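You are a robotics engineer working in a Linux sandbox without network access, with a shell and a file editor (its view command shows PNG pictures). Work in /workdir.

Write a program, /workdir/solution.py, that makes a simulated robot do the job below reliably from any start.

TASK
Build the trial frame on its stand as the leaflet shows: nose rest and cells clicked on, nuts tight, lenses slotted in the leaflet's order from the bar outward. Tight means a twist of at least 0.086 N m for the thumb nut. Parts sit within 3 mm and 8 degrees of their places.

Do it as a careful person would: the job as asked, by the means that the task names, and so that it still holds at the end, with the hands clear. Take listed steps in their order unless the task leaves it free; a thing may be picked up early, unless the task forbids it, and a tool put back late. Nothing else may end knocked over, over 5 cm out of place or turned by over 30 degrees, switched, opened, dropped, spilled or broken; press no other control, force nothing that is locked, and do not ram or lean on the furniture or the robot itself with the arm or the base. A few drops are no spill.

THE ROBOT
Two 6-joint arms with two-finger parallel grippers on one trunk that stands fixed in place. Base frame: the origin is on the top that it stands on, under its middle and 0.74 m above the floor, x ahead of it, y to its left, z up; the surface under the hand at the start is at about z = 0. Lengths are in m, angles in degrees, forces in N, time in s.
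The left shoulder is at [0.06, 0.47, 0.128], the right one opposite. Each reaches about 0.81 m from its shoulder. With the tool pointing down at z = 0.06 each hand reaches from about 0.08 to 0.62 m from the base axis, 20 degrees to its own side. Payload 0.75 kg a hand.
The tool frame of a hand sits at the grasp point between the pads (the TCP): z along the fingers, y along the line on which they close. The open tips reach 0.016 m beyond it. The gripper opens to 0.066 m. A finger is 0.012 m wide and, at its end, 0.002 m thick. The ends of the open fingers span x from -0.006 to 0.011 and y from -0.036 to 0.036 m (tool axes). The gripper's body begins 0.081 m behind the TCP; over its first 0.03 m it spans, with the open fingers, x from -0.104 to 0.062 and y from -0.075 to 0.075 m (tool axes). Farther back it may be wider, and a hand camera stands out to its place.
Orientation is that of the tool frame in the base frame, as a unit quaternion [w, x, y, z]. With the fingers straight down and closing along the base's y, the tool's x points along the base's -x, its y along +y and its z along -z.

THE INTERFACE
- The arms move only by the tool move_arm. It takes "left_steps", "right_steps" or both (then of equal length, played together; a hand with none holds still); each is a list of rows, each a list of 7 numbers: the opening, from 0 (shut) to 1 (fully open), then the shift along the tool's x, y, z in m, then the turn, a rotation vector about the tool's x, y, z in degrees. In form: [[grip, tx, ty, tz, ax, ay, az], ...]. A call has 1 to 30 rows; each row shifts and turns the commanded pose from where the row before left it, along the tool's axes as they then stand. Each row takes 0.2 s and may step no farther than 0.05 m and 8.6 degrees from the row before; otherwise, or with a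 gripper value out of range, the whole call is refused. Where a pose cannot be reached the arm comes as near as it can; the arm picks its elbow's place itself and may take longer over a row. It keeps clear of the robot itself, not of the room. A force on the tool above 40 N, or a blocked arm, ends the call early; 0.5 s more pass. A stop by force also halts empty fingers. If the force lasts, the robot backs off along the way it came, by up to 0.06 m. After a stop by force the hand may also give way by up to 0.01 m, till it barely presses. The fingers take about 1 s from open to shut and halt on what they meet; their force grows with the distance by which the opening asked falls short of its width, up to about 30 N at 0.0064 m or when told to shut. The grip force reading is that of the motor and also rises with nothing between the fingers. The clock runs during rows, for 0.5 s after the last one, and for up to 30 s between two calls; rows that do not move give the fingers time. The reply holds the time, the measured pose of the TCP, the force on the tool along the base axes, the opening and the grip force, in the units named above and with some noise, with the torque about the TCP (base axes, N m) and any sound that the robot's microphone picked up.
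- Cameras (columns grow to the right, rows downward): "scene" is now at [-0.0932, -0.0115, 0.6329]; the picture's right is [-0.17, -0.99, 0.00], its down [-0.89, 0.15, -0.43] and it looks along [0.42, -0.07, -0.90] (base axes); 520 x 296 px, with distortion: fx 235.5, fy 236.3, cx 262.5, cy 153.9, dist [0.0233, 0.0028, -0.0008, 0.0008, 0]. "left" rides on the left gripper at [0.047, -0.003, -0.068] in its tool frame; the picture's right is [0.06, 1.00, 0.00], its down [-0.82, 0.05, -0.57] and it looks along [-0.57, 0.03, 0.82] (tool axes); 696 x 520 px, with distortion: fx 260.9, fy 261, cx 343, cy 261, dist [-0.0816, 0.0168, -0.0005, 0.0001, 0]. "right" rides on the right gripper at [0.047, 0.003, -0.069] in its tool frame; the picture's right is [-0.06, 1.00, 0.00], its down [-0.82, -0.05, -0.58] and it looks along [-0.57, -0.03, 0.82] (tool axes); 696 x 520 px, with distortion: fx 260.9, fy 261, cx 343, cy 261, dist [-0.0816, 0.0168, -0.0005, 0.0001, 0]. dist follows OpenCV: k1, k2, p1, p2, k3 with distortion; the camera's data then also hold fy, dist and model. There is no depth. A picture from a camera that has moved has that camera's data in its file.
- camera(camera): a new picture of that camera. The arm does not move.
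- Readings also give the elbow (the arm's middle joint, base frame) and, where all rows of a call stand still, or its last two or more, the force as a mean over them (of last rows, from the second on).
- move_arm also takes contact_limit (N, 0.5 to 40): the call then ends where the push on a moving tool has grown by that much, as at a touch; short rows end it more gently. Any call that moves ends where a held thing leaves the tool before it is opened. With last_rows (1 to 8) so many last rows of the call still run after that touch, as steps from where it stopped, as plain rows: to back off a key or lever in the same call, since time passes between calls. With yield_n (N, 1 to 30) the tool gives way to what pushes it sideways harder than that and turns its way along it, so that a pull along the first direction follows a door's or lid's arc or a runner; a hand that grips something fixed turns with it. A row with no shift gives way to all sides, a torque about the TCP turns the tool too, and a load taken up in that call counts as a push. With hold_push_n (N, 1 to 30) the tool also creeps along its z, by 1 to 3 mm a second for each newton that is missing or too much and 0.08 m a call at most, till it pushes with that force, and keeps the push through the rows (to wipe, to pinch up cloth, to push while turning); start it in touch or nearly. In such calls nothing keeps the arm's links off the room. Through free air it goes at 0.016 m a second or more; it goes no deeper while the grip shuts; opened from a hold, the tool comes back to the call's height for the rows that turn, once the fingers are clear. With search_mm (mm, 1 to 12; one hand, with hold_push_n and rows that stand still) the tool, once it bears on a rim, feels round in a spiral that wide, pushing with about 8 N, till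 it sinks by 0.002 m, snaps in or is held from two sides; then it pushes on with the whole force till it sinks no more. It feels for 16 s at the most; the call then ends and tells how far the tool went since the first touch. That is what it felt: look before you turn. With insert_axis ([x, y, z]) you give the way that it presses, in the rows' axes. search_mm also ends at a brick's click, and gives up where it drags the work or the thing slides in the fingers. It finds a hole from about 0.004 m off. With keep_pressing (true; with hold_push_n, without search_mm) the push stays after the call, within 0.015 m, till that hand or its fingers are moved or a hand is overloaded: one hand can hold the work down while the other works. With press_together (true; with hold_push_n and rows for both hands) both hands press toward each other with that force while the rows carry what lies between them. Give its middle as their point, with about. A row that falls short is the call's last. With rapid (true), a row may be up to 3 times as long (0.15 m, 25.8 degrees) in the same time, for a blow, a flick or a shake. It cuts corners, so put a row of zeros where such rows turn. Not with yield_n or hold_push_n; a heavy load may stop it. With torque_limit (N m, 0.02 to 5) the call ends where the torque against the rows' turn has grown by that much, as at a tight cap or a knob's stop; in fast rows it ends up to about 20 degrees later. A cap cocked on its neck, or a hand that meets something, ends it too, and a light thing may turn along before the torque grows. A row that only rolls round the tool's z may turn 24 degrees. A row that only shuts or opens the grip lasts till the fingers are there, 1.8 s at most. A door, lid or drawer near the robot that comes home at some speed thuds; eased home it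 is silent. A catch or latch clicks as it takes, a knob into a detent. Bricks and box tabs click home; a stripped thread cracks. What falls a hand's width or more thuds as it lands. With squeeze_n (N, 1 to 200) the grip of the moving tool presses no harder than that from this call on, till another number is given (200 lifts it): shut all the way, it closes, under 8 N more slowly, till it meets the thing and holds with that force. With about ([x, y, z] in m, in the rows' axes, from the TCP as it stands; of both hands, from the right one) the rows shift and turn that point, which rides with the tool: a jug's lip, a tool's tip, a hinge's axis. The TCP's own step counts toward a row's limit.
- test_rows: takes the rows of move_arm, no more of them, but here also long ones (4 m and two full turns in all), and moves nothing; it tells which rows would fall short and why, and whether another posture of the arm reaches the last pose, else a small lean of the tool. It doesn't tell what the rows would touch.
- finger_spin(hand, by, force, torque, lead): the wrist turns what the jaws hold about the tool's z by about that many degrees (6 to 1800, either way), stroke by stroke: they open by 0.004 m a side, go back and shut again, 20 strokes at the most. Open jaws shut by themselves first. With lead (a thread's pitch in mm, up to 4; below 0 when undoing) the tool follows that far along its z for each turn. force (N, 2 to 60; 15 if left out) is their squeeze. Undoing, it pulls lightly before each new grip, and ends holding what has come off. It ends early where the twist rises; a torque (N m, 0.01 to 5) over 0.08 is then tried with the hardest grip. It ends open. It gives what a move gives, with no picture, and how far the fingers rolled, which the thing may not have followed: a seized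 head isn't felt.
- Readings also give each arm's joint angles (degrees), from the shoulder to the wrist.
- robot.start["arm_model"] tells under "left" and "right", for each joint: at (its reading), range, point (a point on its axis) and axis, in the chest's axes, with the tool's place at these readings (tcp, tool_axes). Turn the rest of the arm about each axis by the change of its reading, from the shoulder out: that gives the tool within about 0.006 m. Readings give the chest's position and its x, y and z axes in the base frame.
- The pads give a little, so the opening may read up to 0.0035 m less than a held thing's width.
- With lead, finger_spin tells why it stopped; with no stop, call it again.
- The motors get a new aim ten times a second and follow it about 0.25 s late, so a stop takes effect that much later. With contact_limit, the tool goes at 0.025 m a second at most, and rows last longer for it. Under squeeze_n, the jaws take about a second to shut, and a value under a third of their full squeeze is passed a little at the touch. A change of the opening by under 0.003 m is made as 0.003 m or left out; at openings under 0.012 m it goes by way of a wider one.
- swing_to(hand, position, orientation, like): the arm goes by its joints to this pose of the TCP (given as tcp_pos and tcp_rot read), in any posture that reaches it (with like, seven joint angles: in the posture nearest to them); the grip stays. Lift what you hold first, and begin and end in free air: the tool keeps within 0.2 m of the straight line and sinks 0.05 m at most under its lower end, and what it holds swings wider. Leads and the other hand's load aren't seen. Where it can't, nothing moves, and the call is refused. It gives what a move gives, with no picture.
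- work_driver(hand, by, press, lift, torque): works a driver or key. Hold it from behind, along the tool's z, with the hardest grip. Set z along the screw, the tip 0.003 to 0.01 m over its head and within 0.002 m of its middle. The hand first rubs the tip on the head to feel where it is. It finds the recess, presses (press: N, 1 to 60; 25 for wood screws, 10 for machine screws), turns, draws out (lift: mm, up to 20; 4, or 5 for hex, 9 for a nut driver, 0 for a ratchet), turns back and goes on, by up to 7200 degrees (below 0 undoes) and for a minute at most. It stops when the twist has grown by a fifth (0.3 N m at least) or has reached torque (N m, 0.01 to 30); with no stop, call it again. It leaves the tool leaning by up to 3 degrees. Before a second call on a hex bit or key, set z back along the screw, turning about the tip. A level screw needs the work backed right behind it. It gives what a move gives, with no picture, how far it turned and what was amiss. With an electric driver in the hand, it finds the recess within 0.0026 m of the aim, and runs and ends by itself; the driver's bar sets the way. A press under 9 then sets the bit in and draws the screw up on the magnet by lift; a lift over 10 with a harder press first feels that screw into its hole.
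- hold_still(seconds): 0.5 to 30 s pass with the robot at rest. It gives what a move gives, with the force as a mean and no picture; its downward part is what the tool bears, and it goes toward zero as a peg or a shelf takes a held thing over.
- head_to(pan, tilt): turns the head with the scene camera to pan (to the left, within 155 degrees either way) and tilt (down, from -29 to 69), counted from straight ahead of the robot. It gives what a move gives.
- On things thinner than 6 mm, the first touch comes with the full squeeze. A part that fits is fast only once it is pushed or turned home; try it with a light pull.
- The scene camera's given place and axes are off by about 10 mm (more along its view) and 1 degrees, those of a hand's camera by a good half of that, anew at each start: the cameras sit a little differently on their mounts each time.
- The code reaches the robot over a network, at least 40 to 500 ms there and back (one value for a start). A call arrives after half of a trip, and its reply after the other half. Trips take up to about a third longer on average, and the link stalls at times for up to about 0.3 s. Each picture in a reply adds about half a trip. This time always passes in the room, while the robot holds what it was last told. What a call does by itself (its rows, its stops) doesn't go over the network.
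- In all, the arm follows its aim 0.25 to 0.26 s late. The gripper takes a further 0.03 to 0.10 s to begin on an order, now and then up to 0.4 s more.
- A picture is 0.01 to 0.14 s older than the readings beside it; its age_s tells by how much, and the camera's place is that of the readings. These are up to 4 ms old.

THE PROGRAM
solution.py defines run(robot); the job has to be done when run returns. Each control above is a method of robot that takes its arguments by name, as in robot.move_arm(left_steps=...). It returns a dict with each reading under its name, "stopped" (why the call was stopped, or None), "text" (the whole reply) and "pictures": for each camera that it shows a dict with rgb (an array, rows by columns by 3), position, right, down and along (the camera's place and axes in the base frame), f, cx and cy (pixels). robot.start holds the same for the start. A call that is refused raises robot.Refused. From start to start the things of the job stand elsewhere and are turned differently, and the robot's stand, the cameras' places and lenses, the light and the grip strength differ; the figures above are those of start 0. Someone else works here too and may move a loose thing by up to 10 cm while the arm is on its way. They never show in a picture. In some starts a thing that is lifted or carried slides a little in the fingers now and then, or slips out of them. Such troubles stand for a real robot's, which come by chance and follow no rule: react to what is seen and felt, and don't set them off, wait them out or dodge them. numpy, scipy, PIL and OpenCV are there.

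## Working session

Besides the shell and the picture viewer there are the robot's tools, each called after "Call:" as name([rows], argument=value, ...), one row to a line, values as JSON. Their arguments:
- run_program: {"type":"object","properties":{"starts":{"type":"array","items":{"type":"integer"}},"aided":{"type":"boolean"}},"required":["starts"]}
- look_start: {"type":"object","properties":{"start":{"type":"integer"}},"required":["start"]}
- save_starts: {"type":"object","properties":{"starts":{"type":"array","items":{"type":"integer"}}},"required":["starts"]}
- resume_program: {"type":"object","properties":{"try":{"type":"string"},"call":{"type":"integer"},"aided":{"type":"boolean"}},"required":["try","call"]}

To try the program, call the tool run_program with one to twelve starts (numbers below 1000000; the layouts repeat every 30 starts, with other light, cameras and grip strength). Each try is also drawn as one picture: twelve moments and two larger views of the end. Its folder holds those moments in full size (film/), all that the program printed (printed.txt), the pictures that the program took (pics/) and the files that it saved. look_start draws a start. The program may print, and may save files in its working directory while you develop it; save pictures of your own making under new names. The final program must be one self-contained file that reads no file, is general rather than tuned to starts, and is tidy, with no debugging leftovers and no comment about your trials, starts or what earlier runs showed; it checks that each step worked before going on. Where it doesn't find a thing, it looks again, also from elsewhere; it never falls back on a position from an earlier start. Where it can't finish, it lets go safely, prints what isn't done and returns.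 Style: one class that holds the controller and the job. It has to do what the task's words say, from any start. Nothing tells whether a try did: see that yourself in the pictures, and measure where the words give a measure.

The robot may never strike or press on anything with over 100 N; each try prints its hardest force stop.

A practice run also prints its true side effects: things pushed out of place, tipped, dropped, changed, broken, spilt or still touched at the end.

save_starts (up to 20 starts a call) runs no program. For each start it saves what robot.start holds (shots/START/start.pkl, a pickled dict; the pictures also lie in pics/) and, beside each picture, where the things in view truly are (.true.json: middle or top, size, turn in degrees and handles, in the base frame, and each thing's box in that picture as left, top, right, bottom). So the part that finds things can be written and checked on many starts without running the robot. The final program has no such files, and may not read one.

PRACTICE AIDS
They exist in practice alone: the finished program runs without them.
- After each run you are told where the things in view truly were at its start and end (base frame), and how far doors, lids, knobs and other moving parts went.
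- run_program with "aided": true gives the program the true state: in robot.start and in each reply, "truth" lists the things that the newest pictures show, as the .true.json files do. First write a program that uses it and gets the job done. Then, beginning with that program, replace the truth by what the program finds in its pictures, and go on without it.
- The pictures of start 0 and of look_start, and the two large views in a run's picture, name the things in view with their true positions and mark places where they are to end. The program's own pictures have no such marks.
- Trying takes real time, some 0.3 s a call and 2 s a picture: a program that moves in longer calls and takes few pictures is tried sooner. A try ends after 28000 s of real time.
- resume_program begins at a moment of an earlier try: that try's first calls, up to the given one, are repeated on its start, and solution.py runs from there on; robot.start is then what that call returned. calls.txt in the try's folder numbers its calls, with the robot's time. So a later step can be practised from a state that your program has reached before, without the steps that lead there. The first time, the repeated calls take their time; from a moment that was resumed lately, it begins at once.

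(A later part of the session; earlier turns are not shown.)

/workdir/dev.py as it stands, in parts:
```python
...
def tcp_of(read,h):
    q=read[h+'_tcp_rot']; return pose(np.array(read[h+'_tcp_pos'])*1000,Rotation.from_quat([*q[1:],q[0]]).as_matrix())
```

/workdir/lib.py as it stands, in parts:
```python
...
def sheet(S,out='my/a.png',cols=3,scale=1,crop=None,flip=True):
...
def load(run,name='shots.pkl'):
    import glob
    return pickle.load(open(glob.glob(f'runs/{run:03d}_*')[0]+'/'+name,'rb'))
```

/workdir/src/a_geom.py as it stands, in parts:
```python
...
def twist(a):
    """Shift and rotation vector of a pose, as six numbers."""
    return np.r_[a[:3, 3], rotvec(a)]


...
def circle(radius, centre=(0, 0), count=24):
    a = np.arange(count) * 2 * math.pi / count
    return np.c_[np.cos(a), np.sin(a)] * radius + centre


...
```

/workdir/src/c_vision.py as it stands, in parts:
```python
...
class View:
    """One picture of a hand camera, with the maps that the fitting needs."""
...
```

```bash
cd /workdir && cat calib.py dev.py lib.py ctl.py t3.py
```

```text
from dev import *
class P(dict):
    __getattr__=dict.__getitem__
def wedge(x,y,z,cham,ytop,axis=0):
    "wall with chamfered top: y=(lo,hi) at the foot, ytop=(lo,hi) at the top"
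    return prism([(y[0],z[0]),(y[1],z[0]),(y[1],cham),(ytop[1],z[1]),(ytop[0],z[1]),(y[0],cham)],x,axis)
def sh(S,d): return [s+np.array(d,float) for s in S]
PAR=dict(
stand=P(r=8,h=8,fy=-30,fx0=61,fx1=82,fw=8.3,ff=67,ft=76,fc=73,fi=5.5,fo=7.7,ex=78.6,exo=81,ry=52,rl=5,rw=7.5,rf=76,rt=82,rc=79,ri=4.8,ro=7),
pboard=P(r=8,h=8,px=-55,cy1=11,cy2=77,ny=-73,pw=6,pd=5,ch=70,nh=55,ax1=-42,ax2=-80,ey=-64,er=5,eh=44,sr=2,sh=49,fy=15,fl=5,fw=7.5,ff=42,ft=47,fi=4.8),
lboard=P(r=8,h=8,x=62,y1=-8,y2=-68,w=22.5,d=4.7,t=24,wi=20.5,di=2.3,by=62,bx=55,bw=5,bd=8,bh=20,bt=24,bi=5.5),
bar=P(l=78,w=5,h=10,sx=70,sr=2,sh=11,st=1,r1=8.5,r2=21.5,r3=42.5,rw=1,rh=2),
cell=P(w=8,o=8.3,i=5.4,t=4,leg=11,cz=-35,ro=23.3,ri=16,y0=-9.7,y1=-5.7,jx0=19.7,jx1=22.8,jz0=-44,jz1=-31,dx=15.5,d1=-17,dp=6.8,dt=1.2,dc=-34,dtt=0.4,bw=8,bz0=-58,bz1=-54,bdw=6.5,bdz=-50,bdc=-52,ye=-31.7),
nose=P(w=6,o=8.3,i=5.4,t=4,leg=11,kr=5,kh=11,sw=2.5,sy0=6,sy1=10,sz=-25,py0=6,py1=19.7,pcx=6,pcz=-33,pl=9,pt=1.5,pa=25),
arm=P(ro=6.5,ri=2.8,t=3,nw=2.5,b0=21,b1=100,bw=4,bz0=-1,bz1=8,hw=2.5,hy=116,hz=-11,hl=21,ht=3.2,ha=42),
nut=P(r=8,h=12,cr=5.5,ch=3,ri=2),
lens=P(ro=19,ri=14,t=1.5,tw=6,tt=1.5,th=41),
finger=P(tz=16,x0=-3,x1=7,tt=2,ax=2,az=-3,b0=-12,b1=-5,bz=-52,kx=23,kz=-38,wx=16,wz=-42,slope=0.25,lean=0.03,gx=31,gz=-50))
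def stand(p):
    x=(p.fx0,p.ex); w=wedge(x,(p.fi,p.fw),(p.ff,p.ft),p.fc,(p.fo,p.fw))
    front=sh([box((p.fx0,p.fx1),(-p.fw,p.fw),(p.h,p.ff)),w,w*(1,-1,1),wedge((-p.fw,p.fw),(p.ex,p.fx1),(p.ff,p.ft),p.fc,(p.exo,p.fx1),1)],(0,p.fy,0))
    w=wedge((-p.rl,p.rl),(p.ri,p.rw),(p.rf,p.rt),p.rc,(p.ro,p.rw),1)
    rear=sh([box((-p.rw,p.rw),(-p.rl,p.rl),(p.h,p.rf)),w,w*(-1,1,1)],(70,p.ry,0))
    return {'teal':[plate(92,80,p.r,p.h)]+mirrored(front+rear)}
def pboard(p):
    S=[box((-p.pw,p.pw),(-p.pd,p.pd),(p.h,h))+(-p.px,y,0) for y,h in((p.cy1,p.ch),(p.cy2,p.ch),(p.ny,p.nh))]
    for x in(p.ax1,p.ax2):
        w=box((p.fi,p.fw),(-p.fl,p.fl),(p.ff,p.ft))
        S+=sh([box((-p.fw,p.fw),(-p.fl,p.fl),(p.h,p.ff)),w,w*(-1,1,1)],(x,p.fy,0))+[prism(circle(p.er,(x,p.ey)),(p.h,p.eh)),prism(circle(p.sr,(x,p.ey)),(p.eh,p.sh))]
    return {'wood':[plate(100,100,p.r,p.h)],'steel':S}
def lboard(p):
    S=[]
    hold=mirrored([box((-p.w,p.w),(p.di,p.d),(p.h,p.t))],1)+mirrored([box((p.wi,p.w),(-p.di,p.di),(p.h,p.t))])
    for x in(-p.x,0,p.x):
        for y in(p.y1,p.y2): S+=sh(hold,(x,y,0))
    S+=mirrored(sh([box((-p.bw,p.bw),(-p.bd,p.bd),(p.h,p.bh))]+mirrored([box((-p.bw,p.bw),(p.bi,p.bd),(p.bh,p.bt))],1),(p.bx,p.by,0)))
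    return {'wood':[plate(100,100,p.r,p.h)],'steel':S}
def bar(p):
    stud=np.vstack([prism(circle(p.sr,(p.sx,0),16),(0,p.sh)),prism(circle(p.st,(p.sx,0),16),(13,))])
    return {'dark':[box((-p.l,p.l),(-p.w,p.w),(-p.h,0))],'steel':mirrored([stud]+[box((x-p.rw,x+p.rw),(-p.w,p.w),(0,p.rh)) for x in(p.r1,p.r2,p.r3)])}
def clip(p): return [box((-p.w,p.w),(-p.o,p.o),(0,p.t))]+mirrored([box((-p.w,p.w),(p.i,p.o),(-p.leg,0))],1)
def cell(p):
    S=clip(p)+ring(p.ri,p.ro,(p.y0,p.y1),1,(0,p.cz))+[box((-p.w,p.w),(p.y0,p.y1),(p.cz+p.ro-2,-p.leg+2))]
    side=[box((p.jx0,p.jx1),(p.ye,p.y0),(p.jz0,p.jz1))]; S.append(box((-p.bw,p.bw),(p.ye,p.y0),(p.bz0,p.bz1)))
    for k in range(3):
        y=p.d1-k*p.dp
        side.append(wedge((p.dx,p.jx0),(y-p.dt,y+p.dt),(p.jz0,p.jz1),p.dc,(y-p.dtt,y+p.dtt)))
        S.append(wedge((-p.bdw,p.bdw),(y-p.dt,y+p.dt),(p.bz1,p.bdz),p.bdc,(y-p.dtt,y+p.dtt)))
    return {'steel':S+mirrored(side)}
def nose(p):
    pad=carry(pose((p.pcx,0,p.pcz),(0,-p.pa,0)),box((-p.pt,p.pt),(p.py0,p.py1),(-p.pl,p.pl)))
    return {'orange':clip(p)+[prism(circle(p.kr),(p.t,p.kh))],'steel':[box((-p.sw,p.sw),(p.sy0,p.sy1),(p.sz,-p.leg+1))],'pale':mirrored([pad])}
def arm(p):
    hook=carry(pose((0,p.hy,p.hz),(-p.ha,0,0)),box((-p.hw,p.hw),(-p.hl,p.hl),(-p.ht,p.ht)))
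    return {'steel':ring(p.ri,p.ro,(0,p.t),count=16)+[box((-p.nw,p.nw),(5,p.b0+1),(0,p.t))],'dark':[box((-p.bw,p.bw),(p.b0,p.b1),(p.bz0,p.bz1)),hook]}
def nut(p): return {'brass':ring(p.ri,p.r,(p.ch,p.h))+ring(p.ri,p.cr,(0,p.ch))}
def lens(p,c='blue'): return {c:ring(p.ri,p.ro,(-p.t,p.t),1,count=32)+[box((-p.tw,p.tw),(-p.tt,p.tt),(17,p.th))]}
def finger(p):
    def strut(*xz): return np.array([(x,y,z) for x,z in xz for y in(p.lean*(p.tz-z),p.tt+p.slope*(p.tz-z))])
    m=(p.x0+p.x1)/2
    return {'dark':[strut((p.x0,p.tz),(p.x1,p.tz),(p.x1+(p.kx-p.x1)*(p.tz-p.az)/(p.tz-p.kz),p.az),(p.x0+(p.b0-p.x0)*(p.tz-p.az)/(p.tz-p.bz),p.az)),
      strut((p.x0+(p.b0-p.x0)*(p.tz-p.az)/(p.tz-p.bz),p.az),(p.ax,p.az),(p.b1,p.bz),(p.b0,p.bz)),
      strut((p.x1+(p.kx-p.x1)*(p.tz-p.az)/(p.tz-p.kz),p.az),(p.ax,p.az),(p.wx,p.wz),(p.kx,p.kz))]}
def finger2(p): return {'dark':[s*(1,-1,1) for s in finger(p)['dark']]}
PAR['finger2']=PAR['finger']
BUILD=dict(stand=stand,pboard=pboard,lboard=lboard,bar=bar,cell=cell,nose=nose,arm=arm,nut=nut,lens=lens,finger=finger,finger2=finger2)
for c in('red','blue','yellow','green','white','black'):
    BUILD[c]=lambda p,c=c:lens(p,c); PAR[c]=PAR['lens']
KEY=lambda n:'lens' if n in MATERIALS[7:] else 'finger' if n=='finger2' else n
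def corners(n): return np.vstack([s for g in BUILD[n](PAR[n]).values() for s in g])
class Bundle:
    def __init__(s): s.F={}; s.F0={}; s.sig={}; s.obs=[]; s.P0={k:dict(v) for k,v in PAR.items()}
    def frame(s,name,T,sig): s.F[name]=T.copy(); s.F0[name]=T.copy(); s.sig[name]=np.array(sig,float)
    def add(s,view,cam,bodies): s.obs.append((view,cam,bodies))   # bodies: (shape name, frame name, offset)
    def outlines(s,k,reach,step=3):
        v,cam,bodies=s.obs[k]; W=inv(s.F[cam]); v.pose=s.F[cam]; L=[(s.shapes[n],W@s.F[f]@o) for n,f,o in bodies]
        out=[]
        for i,(S_,T) in enumerate(L):
            o=Outline(v,S_,T,L[:i]+L[i+1:],step)
            if len(o.pixel): out.append((o.search(reach),*bodies[i]))
        return out
    def build(s): s.shapes={n:Shape(BUILD[n](PAR[n]),2 if 'board' in n else 0.8) for n in {b[0] for o in s.obs for b in o[2]}}
    def step(s,reach,blurs,free=(),psig=1.5,fixed=()):
        s.build(); fi={n:6*i for i,n in enumerate(s.F)}; N=6*len(fi)
        pars=[(n,k) for n in free for k in PAR[n] if (n,k) not in fixed]; pi={p:N+i for i,p in enumerate(pars)}; N+=len(pars)
        scale=lambda k:0.02 if k in('slope','lean') else 1
        dC={}
        for n in s.shapes:
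            c0=corners(n)
            for (m,k) in pars:
                if m==KEY(n):
                    PAR[m][k]+=0.01*scale(k); dC[n,(m,k)]=(corners(n)-c0); PAR[m][k]-=0.01*scale(k)
        blocks=[]
        for k,(v,cam,_) in enumerate(s.obs):
            for o,n,f,off in s.outlines(k,reach):
                W=inv(s.F[cam]); T=W@s.F[f]@off; cols=[];J=[]
                for j,e in enumerate(np.eye(6)*0.01):
                    cols+=[fi[cam]+j,fi[f]+j]; J+=[o.shift(inv(nudge(s.F[cam],e))@s.F[f]@off)*100,o.shift(W@nudge(s.F[f],e)@off)*100]
                src=s.shapes[n].source[o.index]; a,b,t=src[:,0].astype(int),src[:,1].astype(int),src[:,2:3]
                for p in pars:
                    if (n,p) in dC:
                        d=dC[n,p]; cols.append(pi[p]); J.append(np.sum((v.project(carry(T,o.point+d[a]*(1-t)+d[b]*t))-o.pixel)*o.normal,1)*100)
                blocks.append((np.array(cols),np.array(J).T,o.offset,o.weight))
        mean=np.zeros(N); K=np.zeros(N)
        for n,i in fi.items(): mean[i:i+6]=gap(s.F0[n],s.F[n]); K[i:i+6]=1/s.sig[n]**2
        for (m,k),i in pi.items(): mean[i]=(s.P0[m][k]-PAR[m][k])/scale(k); K[i]=1/psig**2
        x=np.zeros(N)
        for blur in blurs:
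            H=np.diag(K); g=-K*(x-mean); tot=cnt=0
            for cols,J,off,w in blocks:
                miss=off-(J@x[cols])[:,None]; sh_=w*np.exp(-0.5*(miss/blur)**2); tot+=(w*np.exp(-0.5*miss**2)).max(1).sum(); cnt+=len(w); sh_/=sh_.sum(1,keepdims=True)+0.15
                z=max(1.2,blur)**2; H[np.ix_(cols,cols)]+=J.T@(J*sh_.sum(1)[:,None])/z; g[cols]+=J.T@(sh_*miss).sum(1)/z
            x+=1.3*np.linalg.solve(H,g)
        for n,i in fi.items(): s.F[n]=nudge(s.F[n],x[i:i+6])
        for (m,k),i in pi.items(): PAR[m][k]+=x[i]*scale(k)
        s.sd={p:np.sqrt(c) for p,c in zip(pars,np.diag(np.linalg.inv(H))[6*len(fi):])}
        print('support',round(tot/cnt,3),cnt,flush=True)
    def report(s,names):
        for n in names: print(n,', '.join(f'{k}={v:.3f}' if abs(v)<0.5 else f'{k}={v:.2f}'+('?' if s.sd.get((n,k),0)>0.25 else '') for k,v in PAR[n].items()))
import glob,pickle,time,sys
for f in sorted(glob.glob('/workdir/src/[a-e]_*.py')): exec(compile(open(f).read(),f,'exec'))
from lib import sheet,load
np.set_printoptions(precision=2,suppress=True,linewidth=170)
def dark_blind(v):
    m=(v.grey<62).astype(np.uint8); m=cv2.morphologyEx(m,cv2.MORPH_OPEN,np.ones((5,5)))
    n,l=cv2.connectedComponents(m); keep=set(l[330:,0])|set(l[330:,-1])|set(l[-1]); keep.discard(0)
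    m=np.isin(l,list(keep)).astype(np.uint8); m[:235]=0
    v.blind=cv2.dilate(m,np.ones((7,7))).astype(np.float32)
def draw(v,outlines,scale=2,crop=None,gamma=1,color=None):
    im=(255*(v.rgb[:,:,::-1]/255.)**gamma).astype(np.uint8); x0=y0=0
    if crop is not None:
        x0,y0,x1,y1=[int(c) for c in crop]; im=cv2.copyMakeBorder(im,400,400,400,400,0)[y0+400:y1+400,x0+400:x1+400]
    im=cv2.resize(im,None,fx=scale,fy=scale,interpolation=cv2.INTER_CUBIC)
    for o in outlines:
        sup=o.support() if hasattr(o,'offset') else np.ones(len(o.pixel))
        for p,s in zip(o.pixel,sup):
            q=(p-(x0,y0)+0.5)*scale-0.5
            cv2.circle(im,(int(round(q[0]*8)),int(round(q[1]*8))),int(5+scale*1.2),color or ((0,255,0) if s>0.3 else (255,0,255)),-1,cv2.LINE_AA,3)
    return im
def truth_pose(T,name,k=0):
    t=[t for t in T if t['name']==name]
    if len(t)<=k: return None
    t=t[k]; return pose(np.r_[np.array(t['centre'][:2])*1000,0],(0,0,t['yaw']))
def fitcam(v,bodies,reaches=(25,10,4,4),sig=(8,8,8,4,4,4),tries=3000):
    "camera pose only; bodies=[(shape,pose)]"
    prior=v.pose; stiff=np.diag(1/np.array(sig,float)**2); x=np.zeros(6)
    piv=v.pose@pose((0,0,83)); piv=pose(piv[:3,3]); cam=lambda x: nudge(piv,x)@inv(piv)@prior
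    for r in reaches:
        W=inv(cam(x)); O=[Outline(v,s,W@T,[(s2,W@T2) for s2,T2 in bodies if s2 is not s or T2 is not T]).search(r) for s,T in bodies]
        J=np.stack([np.concatenate([o.shift(inv(cam(x+e*0.01))@T) for o,(s,T) in zip(O,bodies)])*100 for e in np.eye(6)],1)
        off=np.vstack([o.offset for o in O]);w=np.vstack([o.weight for o in O]); d=np.zeros(6)
        if r>20:
            X=np.random.default_rng(0).normal(size=(tries,6))*sig*0.7; sub=slice(None,None,max(1,len(J)//200))
            sc=(w[sub,None]*np.exp(-0.5*((off[sub,None]-(J[sub]@X.T)[...,None])/4)**2)).max(2).sum(0)
            c=[settle(off,w,J,X[k],-x,stiff,[4,4,3,3,2,2,1.5])[0] for k in np.argsort(-sc)[:10]]
            d=max(c,key=lambda d:(w*np.exp(-0.5*((off-(J@d)[:,None])/1.5)**2)).max(1).sum())
        else: d,_=settle(off,w,J,d,-x,stiff,np.geomspace(r/3,0.8,8))
        x=x+d
    v.pose=cam(x); W=inv(v.pose)
    O=[Outline(v,s,W@T,[(s2,W@T2) for s2,T2 in bodies if s2 is not s or T2 is not T]).search(4) for s,T in bodies]
    return x,O
def rect(v,T,axis,level,lo,hi,ppm=10,gamma=0.8,tick=5):
    "picture warped on the plane axis=level of frame T; other two axes to the right / up"
    a=np.arange(lo[0],hi[0],1/ppm)+0.5/ppm; b=np.arange(hi[1],lo[1],-1/ppm)-0.5/ppm
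    P=np.insert(np.stack(np.meshgrid(a,b),-1).reshape(-1,2),axis,level,axis=1)
    uv=v.pixels(carry(T,P)).reshape(len(b),len(a),2).astype(np.float32)
    im=cv2.remap(v.rgb[:,:,::-1].copy(),uv,None,cv2.INTER_CUBIC); im=(255*(im/255.)**gamma).astype(np.uint8)
    for x in range(int(np.ceil(lo[0]/tick))*tick,int(hi[0])+1,tick):
        for y in range(int(np.ceil(lo[1]/tick))*tick,int(hi[1])+1,tick):
            q=(int((x-lo[0])*ppm),int((hi[1]-y)*ppm)); cv2.circle(im,q,1+(x%10==0 and y%10==0),(0,0,255),-1)
            if x%10==0 and y-lo[1]<tick: cv2.putText(im,str(x),(q[0]-8,im.shape[0]-4),0,0.4,(0,255,255),1)
            if y%10==0 and x-lo[0]<tick: cv2.putText(im,str(y),(2,q[1]+4),0,0.4,(0,255,255),1)
    return im
def tile(ims,out='my/a.png',width=1800):
    rows=[[]]
    for im in ims:
        if rows[-1] and sum(i.shape[1]+4 for i in rows[-1])+im.shape[1]>width: rows.append([])
        rows[-1].append(im)
    R=[]
    for r in rows:
        h=max(i.shape[0] for i in r); x=np.hstack([cv2.copyMakeBorder(i,0,h-i.shape[0]+4,0,4,0) for i in r]); R.append(x)
    w=max(r.shape[1] for r in R); cv2.imwrite(out,np.vstack([cv2.copyMakeBorder(r,0,0,0,w-r.shape[1],0) for r in R]))
def tcp_of(read,h):
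    q=read[h+'_tcp_rot']; return pose(np.array(read[h+'_tcp_pos'])*1000,Rotation.from_quat([*q[1:],q[0]]).as_matrix())
import numpy as np, cv2, json, pickle
from scipy.spatial.transform import Rotation as Rot
def camK(p):
    return np.array([[p['f'],0,p['cx']],[0,p.get('fy',p['f']),p['cy']],[0,0,1.]]), np.array(p.get('dist',np.zeros(5)),float)
def camR(p):
    R=np.array([p['right'],p['down'],p['along']],float).T
    u,s,v=np.linalg.svd(R); return u@v
def ray(p,uv):
    K,d=camK(p)
    x=cv2.undistortPoints(np.array(uv,float).reshape(-1,1,2),K,d).reshape(-1,2)
    r=np.c_[x,np.ones(len(x))]@camR(p).T
    return r/np.linalg.norm(r,axis=1)[:,None]
def on_plane(p,uv,z):
    r=ray(p,uv); o=np.array(p['position'])
    return o+r*((z-o[2])/r[:,2])[:,None]
def tri(ps,uvs):
    A=np.zeros((3,3));b=np.zeros(3)
    for p,uv in zip(ps,uvs):
        r=ray(p,uv)[0];M=np.eye(3)-np.outer(r,r);A+=M;b+=M@np.array(p['position'])
    return np.linalg.solve(A,b)
def sheet(S,out='my/a.png',cols=3,scale=1,crop=None,flip=True):
    ims=[]
    for i,p in enumerate(S):
        im=p['rgb'][:,:,::-1] if isinstance(p,dict) else p
        if crop: im=im[crop[1]:crop[3],crop[0]:crop[2]]
        if flip: im=im[::-1,::-1]
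        im=cv2.resize(im,None,fx=scale,fy=scale,interpolation=cv2.INTER_CUBIC)
        cv2.putText(im,str(i)+' '+(str(p.get('tag','')) if isinstance(p,dict) else ''),(3,14),0,0.5,(0,0,255),1)
        ims.append(im)
    while len(ims)%cols: ims.append(np.zeros_like(ims[0]))
    cv2.imwrite(out,np.vstack([np.hstack(ims[i:i+cols]) for i in range(0,len(ims),cols)]))
def load(run,name='shots.pkl'):
    import glob
    return pickle.load(open(glob.glob(f'runs/{run:03d}_*')[0]+'/'+name,'rb'))
import numpy as np, cv2, pickle, time
from scipy.spatial.transform import Rotation as Rot
np.set_printoptions(precision=4,suppress=True,linewidth=150)
def q2R(q): return Rot.from_quat([q[1],q[2],q[3],q[0]]).as_matrix()
def R2q(R):
    x,y,z,w=Rot.from_matrix(R).as_quat(); return [w,x,y,z]
def rv(v): return Rot.from_rotvec(np.array(v,float),degrees=True).as_matrix()
def vr(R): return Rot.from_matrix(R).as_rotvec(degrees=True)
DOWN=np.diag([-1.,1,-1])
def ori(yaw=0,pitch=0,roll=0):
    "pitch>0: fingers lean forward (along yaw)"
    return rv([0,0,yaw])@rv([0,-pitch,0])@DOWN@rv([0,0,roll])
L1=0.3059;L2=0.3;L3=0.1997;OFF=11.31
def ik(h,p,R):
    sg=1 if h=='left' else -1
    w=np.array(p)-L3*R[:,2]-np.array([0.06,0.47*sg,0.128])
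    hd=np.degrees(np.arctan2(w[1],w[0])); r=np.hypot(w[0],w[1]); D=np.linalg.norm(w)
    c=(D*D-L1*L1-L2*L2)/(2*L1*L2)
    if abs(c)>1: return None
    e=np.arccos(c); a=np.arctan2(r,w[2])-np.arctan2(L2*np.sin(e),L1+L2*np.cos(e))
    q2=np.degrees(a)-OFF; q4=np.degrees(e)+OFF
    F=rv([0,0,hd])@rv([0,q2+q4,0])
    a5,q6,a7=Rot.from_matrix(F.T@R).as_euler('ZYZ',degrees=True)
    return np.array([-sg*hd,q2,q4,-sg*a5,q6,-sg*a7])
def reach(h,p,R,m=3):
    q=ik(h,p,R)
    return q is not None and -104+m<q[1]<70-m and 20<q[2]<178-m and abs(q[3])<175-m and q[4]<126-m and abs(q[5])<175-m
class C:
    def __init__(s,robot):
        s.r=robot; s.last=robot.start; s.g={'left':1.,'right':1.}; s.n=0; s.shots=[]
        s.cmd={h:s.pose(h) for h in('left','right')}
    def pose(s,h): return np.array(s.last[h+'_tcp_pos']),q2R(s.last[h+'_tcp_rot'])
    def rows(s,p0,R0,p,R,g,step=0.03,ang=7):
        d=p-p0; w=vr(R0.T@R)
        n=max(1,int(np.ceil(max(np.linalg.norm(d)/step,np.linalg.norm(w)/ang))))
        out=[];Rc=R0
        for i in range(n):
            out.append([g,*(Rc.T@d/n),*(w/n)]); Rc=Rc@rv(w/n)
        return [[float(x) for x in r] for r in out]
    def go(s,h,p,R,step=0.03,quiet=False,**kw):
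        p=np.array(p,float)
        if not reach(h,p,R): print('unreachable',h,p,ik(h,p,R)); return False
        p0,R0=s.cmd[h]
        rows=s.rows(p0,R0,p,R,s.g[h],step)
        for i in range(0,len(rows),30):
            s.last=s.r.move_arm(**{h+'_steps':rows[i:i+30]},**kw)
            if s.last['stopped']: break
        s.cmd[h]=(p,R)
        q,Q=s.pose(h)
        if not quiet or s.last['stopped']: print(h,'go',p,'err',((q-p)*1000).round(1),vr(Q@R.T).round(1),s.last['stopped'],'t',s.last['time'])
        if s.last['stopped']: s.cmd[h]=(q,Q)
        return True
    def snap(s,cam,tag=''):
        r=s.r.camera(camera=cam)
        p=dict(r['pictures'][cam]); p['tag']=tag; p['cam']=cam
        p['read']={k:v for k,v in s.last.items() if k not in('pictures','text','arm_model')}
        p['truth']=r.get('truth'); p['cmd']=dict(s.cmd)
        s.shots.append(p); return p
    def look(s,h,target,dist,yaw,elev,**kw):
        "camera looks at target from dist, view direction azimuth yaw, elev degrees below horizontal"
        R=ori(yaw,90-elev-34.8)
        along=R@np.array([-0.57,0,0.82]); cam=np.array(target)-dist*along
        return s.go(h,cam-R@np.array([0.047,0,-0.068]),R,**kw)
    def save(s,name='shots.pkl'): pickle.dump(s.shots,open(name,'wb'))
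    def orbit(s,h,target,dist,elev,rels,tag,zmin=0.095):
        sg=1 if h=='left' else -1
        hd=np.degrees(np.arctan2(target[1]-0.47*sg,target[0]-0.06))
        for rel in rels:
            R=ori(hd+rel,90-elev-34.8); along=R@np.array([-0.57,0,0.82])
            p=np.array(target)-dist*along-R@np.array([0.047,0,-0.068])
            p[2]=max(p[2],zmin)
            if s.go(h,p,R,quiet=True): s.snap(h,f'{tag} {hd+rel:.0f} {elev}')
from calib import *
S=load(9); B=Bundle(); B.frame('tool',np.eye(4),[1e-4]*6)
MOUNT={'left':pose((47,-3,-68.3),(-28.083,-26.428,83.64)),'right':pose((47,3,-68.3),(-26.85,-28.553,90.216))}
def add(p,h,cam,op):
    v=View(p); v.blind=np.zeros(v.grey.shape,np.float32)
    if cam not in B.F: B.frame(cam,MOUNT[h],[3,3,3,.4,.4,.4])
    B.add(v,cam,[('finger','tool',pose((0,op/2,0))),('finger2','tool',pose((0,-op/2,0)))])
for i in (39,40,41,42,45,46,47,48): p=S[i]; add(p,p['cam'],p['cam'],p['read'][p['cam']+'_opening']*1000)
for s in list(range(30)):
    d=pickle.load(open(f'shots/{s}/start.pkl','rb'))
    for h in('left','right'): add(d['pictures'][h],h,(s,h),66)
B.build()
# coarse search over the mount's shift
done=set()
for k,(v,cam,bod) in enumerate(B.obs):
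    if cam in done: continue
    done.add(cam)
    for r in(50,15):
        O=B.outlines(k,r,6); X=np.random.default_rng(0).normal(size=(3000,3))*r/14
        sc=0
        for o,n,f,off in O:
            J=np.stack([o.shift(inv(nudge(B.F[cam],e*0.01))@off)*100 for e in np.eye(6)[:3]],1); m=o.rim
            sc=sc+(o.weight[m,None]*np.exp(-0.5*((o.offset[m,None]-(J[m]@X.T)[...,None])/(r/8))**2)).max(2).sum(0)
        B.F[cam]=nudge(B.F[cam],np.r_[X[np.argmax(sc)],0,0,0])
for r in(16,12,8,5,4,3,3): B.step(r,np.geomspace(r/2.5,max(0.8,r/6),6),['finger'],3,[('finger','tz')])
B.report(['finger'])
for h in('left','right'):
    G=np.array([gap(B.F[s,h],MOUNT[h]) for s in range(30)]); print(h,G.mean(0),G.std(0),np.abs(G).max(0))
B.build(); sheet([draw(B.obs[k][0],[o[0] for o in B.outlines(k,4)],1,gamma=0.6) for k in(0,2,4,8,20,31)],scale=0.9)
pickle.dump(PAR['finger'].copy(),open('my/finger.pkl','wb'))
```

```bash
cd /workdir && cat exp1.py && ls runs && python -c "
from dev import *
S=[]
for f in sorted(glob.glob('runs/010_*/shots.pkl')):
    s=pickle.load(open(f,'rb')); print(f,len(s),[p['tag'] for p in s]); S+=s
sheet([S[i] for i in (0,2,4,5,7,9,20,22,24)],scale=0.85)
"
```

```text
def run(robot):
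    c=C(robot)
    for hh,sg in (('right',-1),('left',1)):
        R=ori(-sg*100,-25)
        c.go(hh,[0.2,sg*0.17,0.2],ori(-sg*50),quiet=True); c.go(hh,[0.11,sg*0.19,0.15],R,quiet=True); c.go(hh,[0.11,sg*0.19,0.05],R,quiet=True)
        for g in (1,0.6,0.3,0.1,0):
            c.g[hh]=g; c.last=robot.move_arm(**{hh+'_steps':[[g,0,0,0,0,0,0]]}); c.snap(hh,f'finger {g}')
        c.go(hh,[0.15,sg*0.25,0.2],R,quiet=True)
    c.save()
003_start1
004_start0
005_start0
007_start76
008_start76
009_start166
010_start0
010_start16
010_start26
010_start8
runs/010_start0/shots.pkl 10 ['finger 1', 'finger 0.6', 'finger 0.3', 'finger 0.1', 'finger 0', 'finger 1', 'finger 0.6', 'finger 0.3', 'finger 0.1', 'finger 0']
runs/010_start16/shots.pkl 10 ['finger 1', 'finger 0.6', 'finger 0.3', 'finger 0.1', 'finger 0', 'finger 1', 'finger 0.6', 'finger 0.3', 'finger 0.1', 'finger 0']
runs/010_start26/shots.pkl 10 ['finger 1', 'finger 0.6', 'finger 0.3', 'finger 0.1', 'finger 0', 'finger 1', 'finger 0.6', 'finger 0.3', 'finger 0.1', 'finger 0']
runs/010_start8/shots.pkl 10 ['finger 1', 'finger 0.6', 'finger 0.3', 'finger 0.1', 'finger 0', 'finger 1', 'finger 0.6', 'finger 0.3', 'finger 0.1', 'finger 0']
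```

View /workdir/my/a.png

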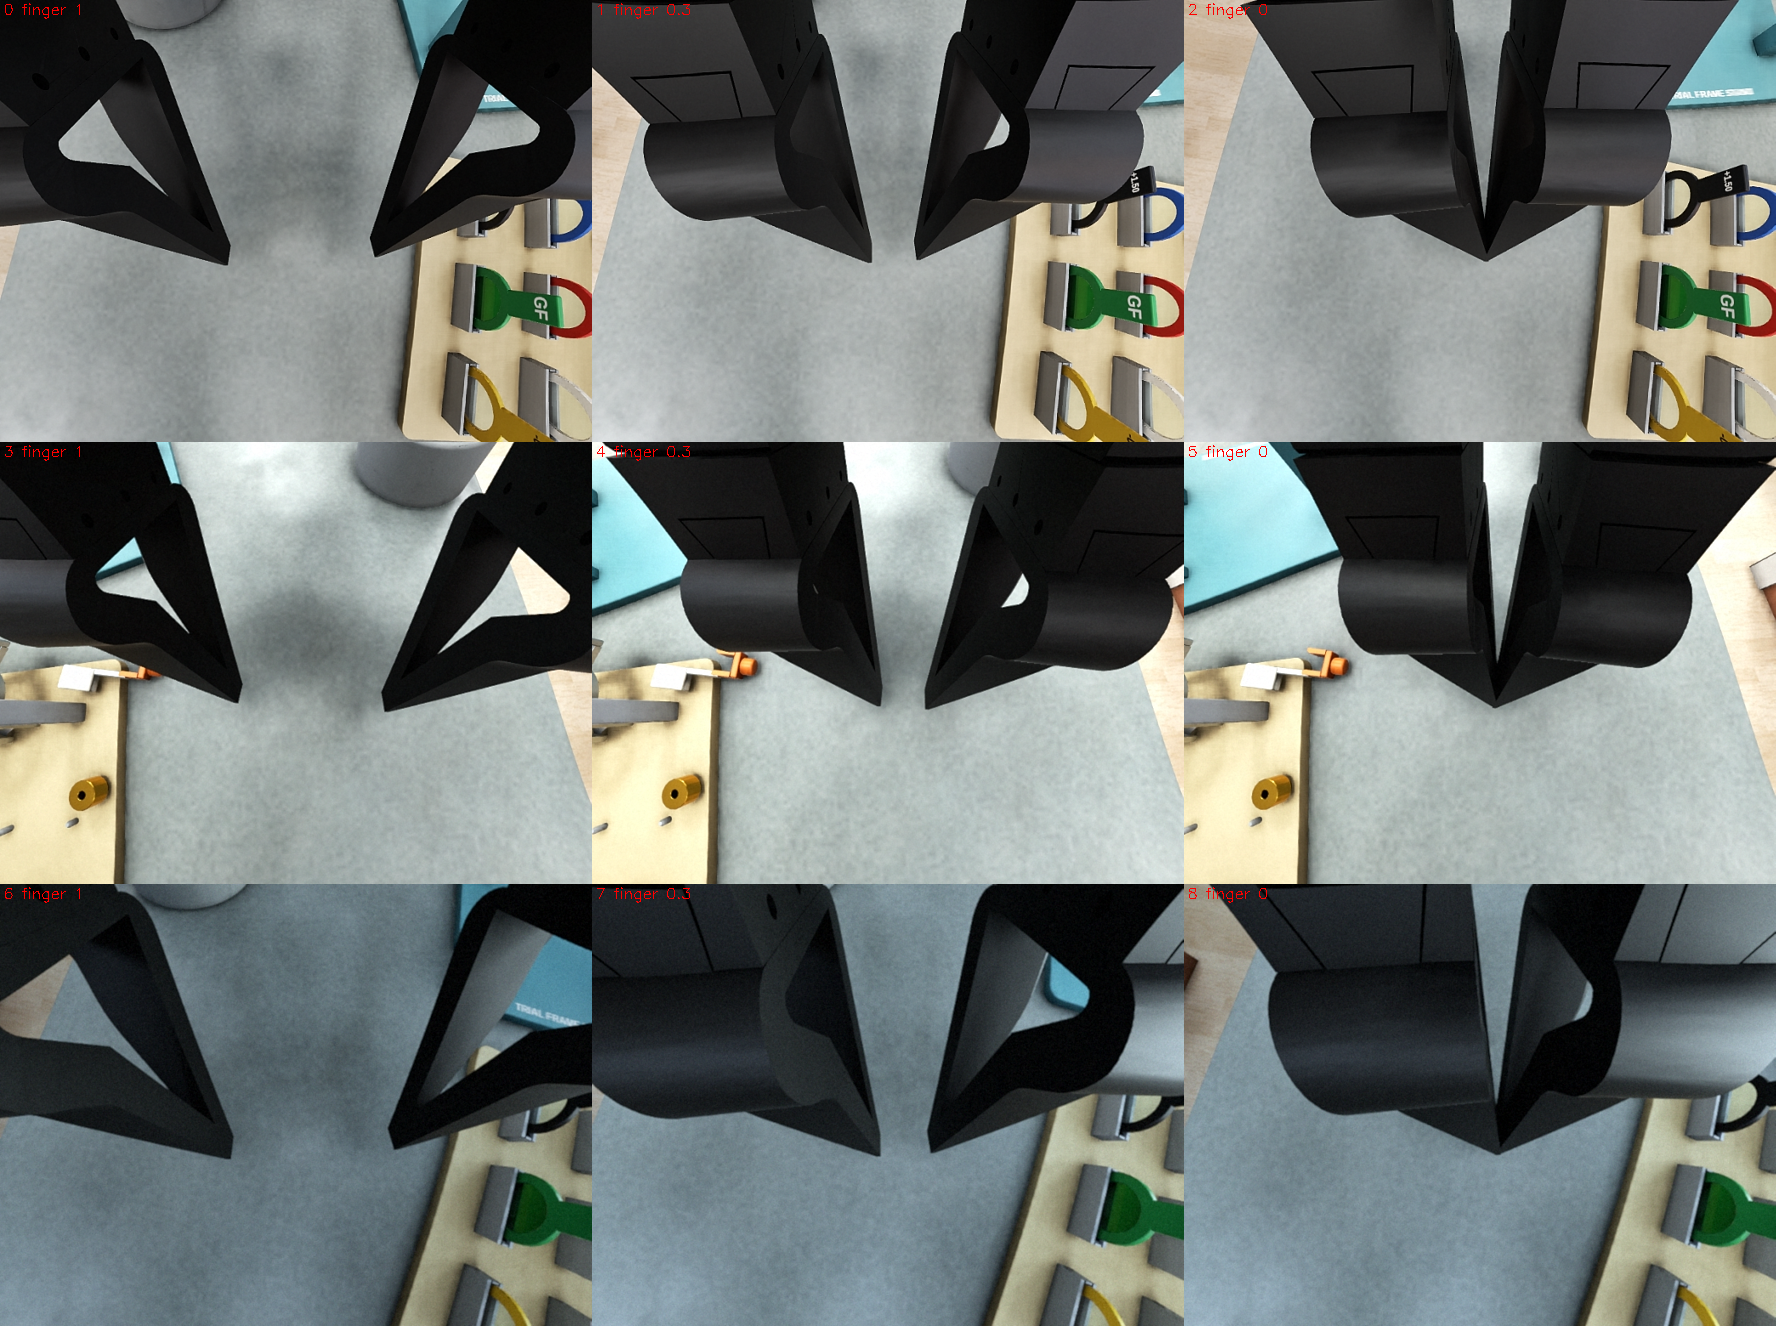

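```bash
cd /workdir && python -c "
from dev import *
for s in list(range(30))+[46,76,106,136,166,196,226,256]:
    d=pickle.load(open(f'shots/{s}/start.pkl','rb'))
    o=[]
    for h in ('left','right'):
        p=d['pictures'][h]; v=View(p); T=inv(tcp_of(d,h))@v.pose
        o.append((p['rgb'].shape[:2],round(p['f']),round(p['cx']),round(p['cy']),np.round(p['dist'][:2],2).tolist(),twist(T).round(1).tolist()))
    print(s,o[0],o[1][1:4])
"
```

```text
0 ((520, 696), 261, 343, 261, [-0.08, 0.02], [47.1, -2.9, -68.6, -28.1, -26.4, 83.6]) (261, 343, 261)
1 ((520, 696), 261, 343, 261, [-0.08, 0.02], [47.2, -2.8, -68.6, -28.2, -26.4, 83.6]) (261, 343, 261)
2 ((520, 696), 261, 343, 261, [-0.08, 0.02], [47.3, -2.9, -68.5, -28.2, -26.5, 83.6]) (261, 343, 261)
3 ((520, 696), 261, 343, 261, [-0.08, 0.02], [47.1, -3.0, -68.8, -28.1, -26.3, 83.7]) (261, 343, 261)
4 ((520, 696), 261, 343, 261, [-0.08, 0.02], [47.1, -3.0, -68.7, -28.1, -26.4, 83.6]) (261, 343, 261)
5 ((520, 696), 261, 343, 261, [-0.08, 0.02], [46.9, -2.6, -68.6, -28.1, -26.3, 83.6]) (261, 343, 261)
6 ((520, 696), 261, 343, 261, [-0.08, 0.02], [46.9, -2.9, -68.7, -28.0, -26.5, 83.5]) (261, 343, 261)
7 ((520, 696), 261, 343, 261, [-0.08, 0.02], [47.1, -2.9, -68.7, -28.0, -26.4, 83.6]) (261, 343, 261)
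8 ((520, 696), 261, 343, 261, [-0.08, 0.02], [47.4, -2.8, -68.7, -28.2, -26.6, 83.7]) (261, 343, 261)
9 ((520, 696), 261, 343, 261, [-0.08, 0.02], [47.1, -2.8, -68.8, -28.1, -26.4, 83.6]) (261, 343, 261)
10 ((520, 696), 261, 343, 261, [-0.08, 0.02], [46.7, -2.7, -68.9, -28.1, -26.4, 83.7]) (261, 343, 261)
11 ((520, 696), 261, 343, 261, [-0.08, 0.02], [46.9, -2.9, -68.7, -28.1, -26.4, 83.7]) (261, 343, 261)
12 ((520, 696), 261, 343, 261, [-0.08, 0.02], [46.9, -2.7, -68.9, -28.1, -26.4, 83.7]) (261, 343, 261)
13 ((520, 696), 261, 343, 261, [-0.08, 0.02], [47.0, -2.9, -68.7, -28.0, -26.4, 83.7]) (261, 343, 261)
14 ((520, 696), 261, 343, 261, [-0.08, 0.02], [46.9, -3.0, -68.7, -28.0, -26.3, 83.7]) (261, 343, 261)
15 ((520, 696), 261, 343, 261, [-0.08, 0.02], [47.3, -3.0, -68.9, -28.0, -26.4, 83.7]) (261, 343, 261)
16 ((520, 696), 261, 343, 261, [-0.08, 0.02], [47.2, -2.8, -68.7, -28.1, -26.5, 83.6]) (261, 343, 261)
17 ((520, 696), 261, 343, 261, [-0.08, 0.02], [47.0, -2.8, -68.9, -28.0, -26.4, 83.6]) (261, 343, 261)
18 ((520, 696), 261, 343, 261, [-0.08, 0.02], [47.1, -2.7, -68.8, -27.9, -26.4, 83.8]) (261, 343, 261)
19 ((520, 696), 261, 343, 261, [-0.08, 0.02], [47.0, -3.1, -68.4, -28.2, -26.5, 83.7]) (261, 343, 261)
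20 ((520, 696), 261, 343, 261, [-0.08, 0.02], [47.2, -2.6, -68.8, -28.0, -26.5, 83.6]) (261, 343, 261)
21 ((520, 696), 261, 343, 261, [-0.08, 0.02], [47.2, -2.7, -68.6, -28.1, -26.6, 83.7]) (261, 343, 261)
22 ((520, 696), 261, 343, 261, [-0.08, 0.02], [46.9, -2.6, -68.6, -28.1, -26.5, 83.6]) (261, 343, 261)
23 ((520, 696), 261, 343, 261, [-0.08, 0.02], [47.1, -2.9, -68.4, -28.1, -26.3, 83.6]) (261, 343, 261)
24 ((520, 696), 261, 343, 261, [-0.08, 0.02], [46.8, -2.7, -68.5, -28.1, -26.5, 83.6]) (261, 343, 261)
25 ((520, 696), 261, 343, 261, [-0.08, 0.02], [47.3, -2.8, -68.7, -28.0, -26.5, 83.7]) (261, 343, 261)
26 ((520, 696), 261, 343, 261, [-0.08, 0.02], [46.7, -2.5, -68.7, -28.1, -26.5, 83.6]) (261, 343, 261)
27 ((520, 696), 261, 343, 261, [-0.08, 0.02], [47.0, -2.7, -68.7, -28.1, -26.4, 83.7]) (261, 343, 261)
28 ((520, 696), 261, 343, 261, [-0.08, 0.02], [47.2, -3.0, -68.8, -28.2, -26.5, 83.6]) (261, 343, 261)
29 ((520, 696), 261, 343, 261, [-0.08, 0.02], [47.0, -3.0, -68.7, -28.0, -26.4, 83.7]) (261, 343, 261)
46 ((520, 696), 261, 343, 261, [-0.08, 0.02], [46.9, -3.0, -68.7, -28.0, -26.4, 83.6]) (261, 343, 261)
76 ((520, 696), 261, 343, 261, [-0.08, 0.02], [47.0, -2.8, -68.7, -28.1, -26.4, 83.7]) (261, 343, 261)
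106 ((520, 696), 261, 343, 261, [-0.08, 0.02], [47.1, -2.8, -68.7, -28.1, -26.4, 83.6]) (261, 343, 261)
136 ((520, 696), 261, 343, 261, [-0.08, 0.02], [47.0, -2.5, -68.7, -28.0, -26.4, 83.6]) (261, 343, 261)
166 ((520, 696), 261, 343, 261, [-0.08, 0.02], [47.0, -2.8, -68.6, -28.1, -26.3, 83.6]) (261, 343, 261)
196 ((520, 696), 261, 343, 261, [-0.08, 0.02], [47.4, -2.8, -68.7, -28.0, -26.4, 83.7]) (261, 343, 261)
226 ((520, 696), 261, 343, 261, [-0.08, 0.02], [47.2, -2.8, -68.6, -28.1, -26.5, 83.6]) (261, 343, 261)
256 ((520, 696), 261, 343, 261, [-0.08, 0.02], [47.0, -3.0, -68.7, -28.1, -26.2, 83.7]) (261, 343, 261)
```

```bash
cd /workdir && python -c "
from dev import *
S=load(9)
def br(p,g=0.55): return (255*(p['rgb'][:,:,::-1]/255.)**g).astype(np.uint8)
sheet([br(S[i]) for i in (51,52,53,54,55)],scale=0.85)
S=pickle.load(open('runs/010_start0/shots.pkl','rb'))
ims=[]
for i in (1,2):
    im=br(S[i],0.45)[200:520]; im=cv2.resize(im,None,fx=2.5,fy=2.5,interpolation=cv2.INTER_CUBIC)
    for x in range(0,696,50):
        for y in range(200,520,50):
            q=(int((x+.5)*2.5),int((y-200+.5)*2.5)); cv2.circle(im,q,2,(0,0,255),-1)
            if y==200: cv2.putText(im,str(x),(q[0],14),0,0.5,(0,0,255),1)
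            if x==0: cv2.putText(im,str(y),(4,q[1]+14),0,0.5,(0,0,255),1)
    ims.append(im)
cv2.imwrite('my/b.png',np.vstack(ims))
"
```

```text
(no output)
```

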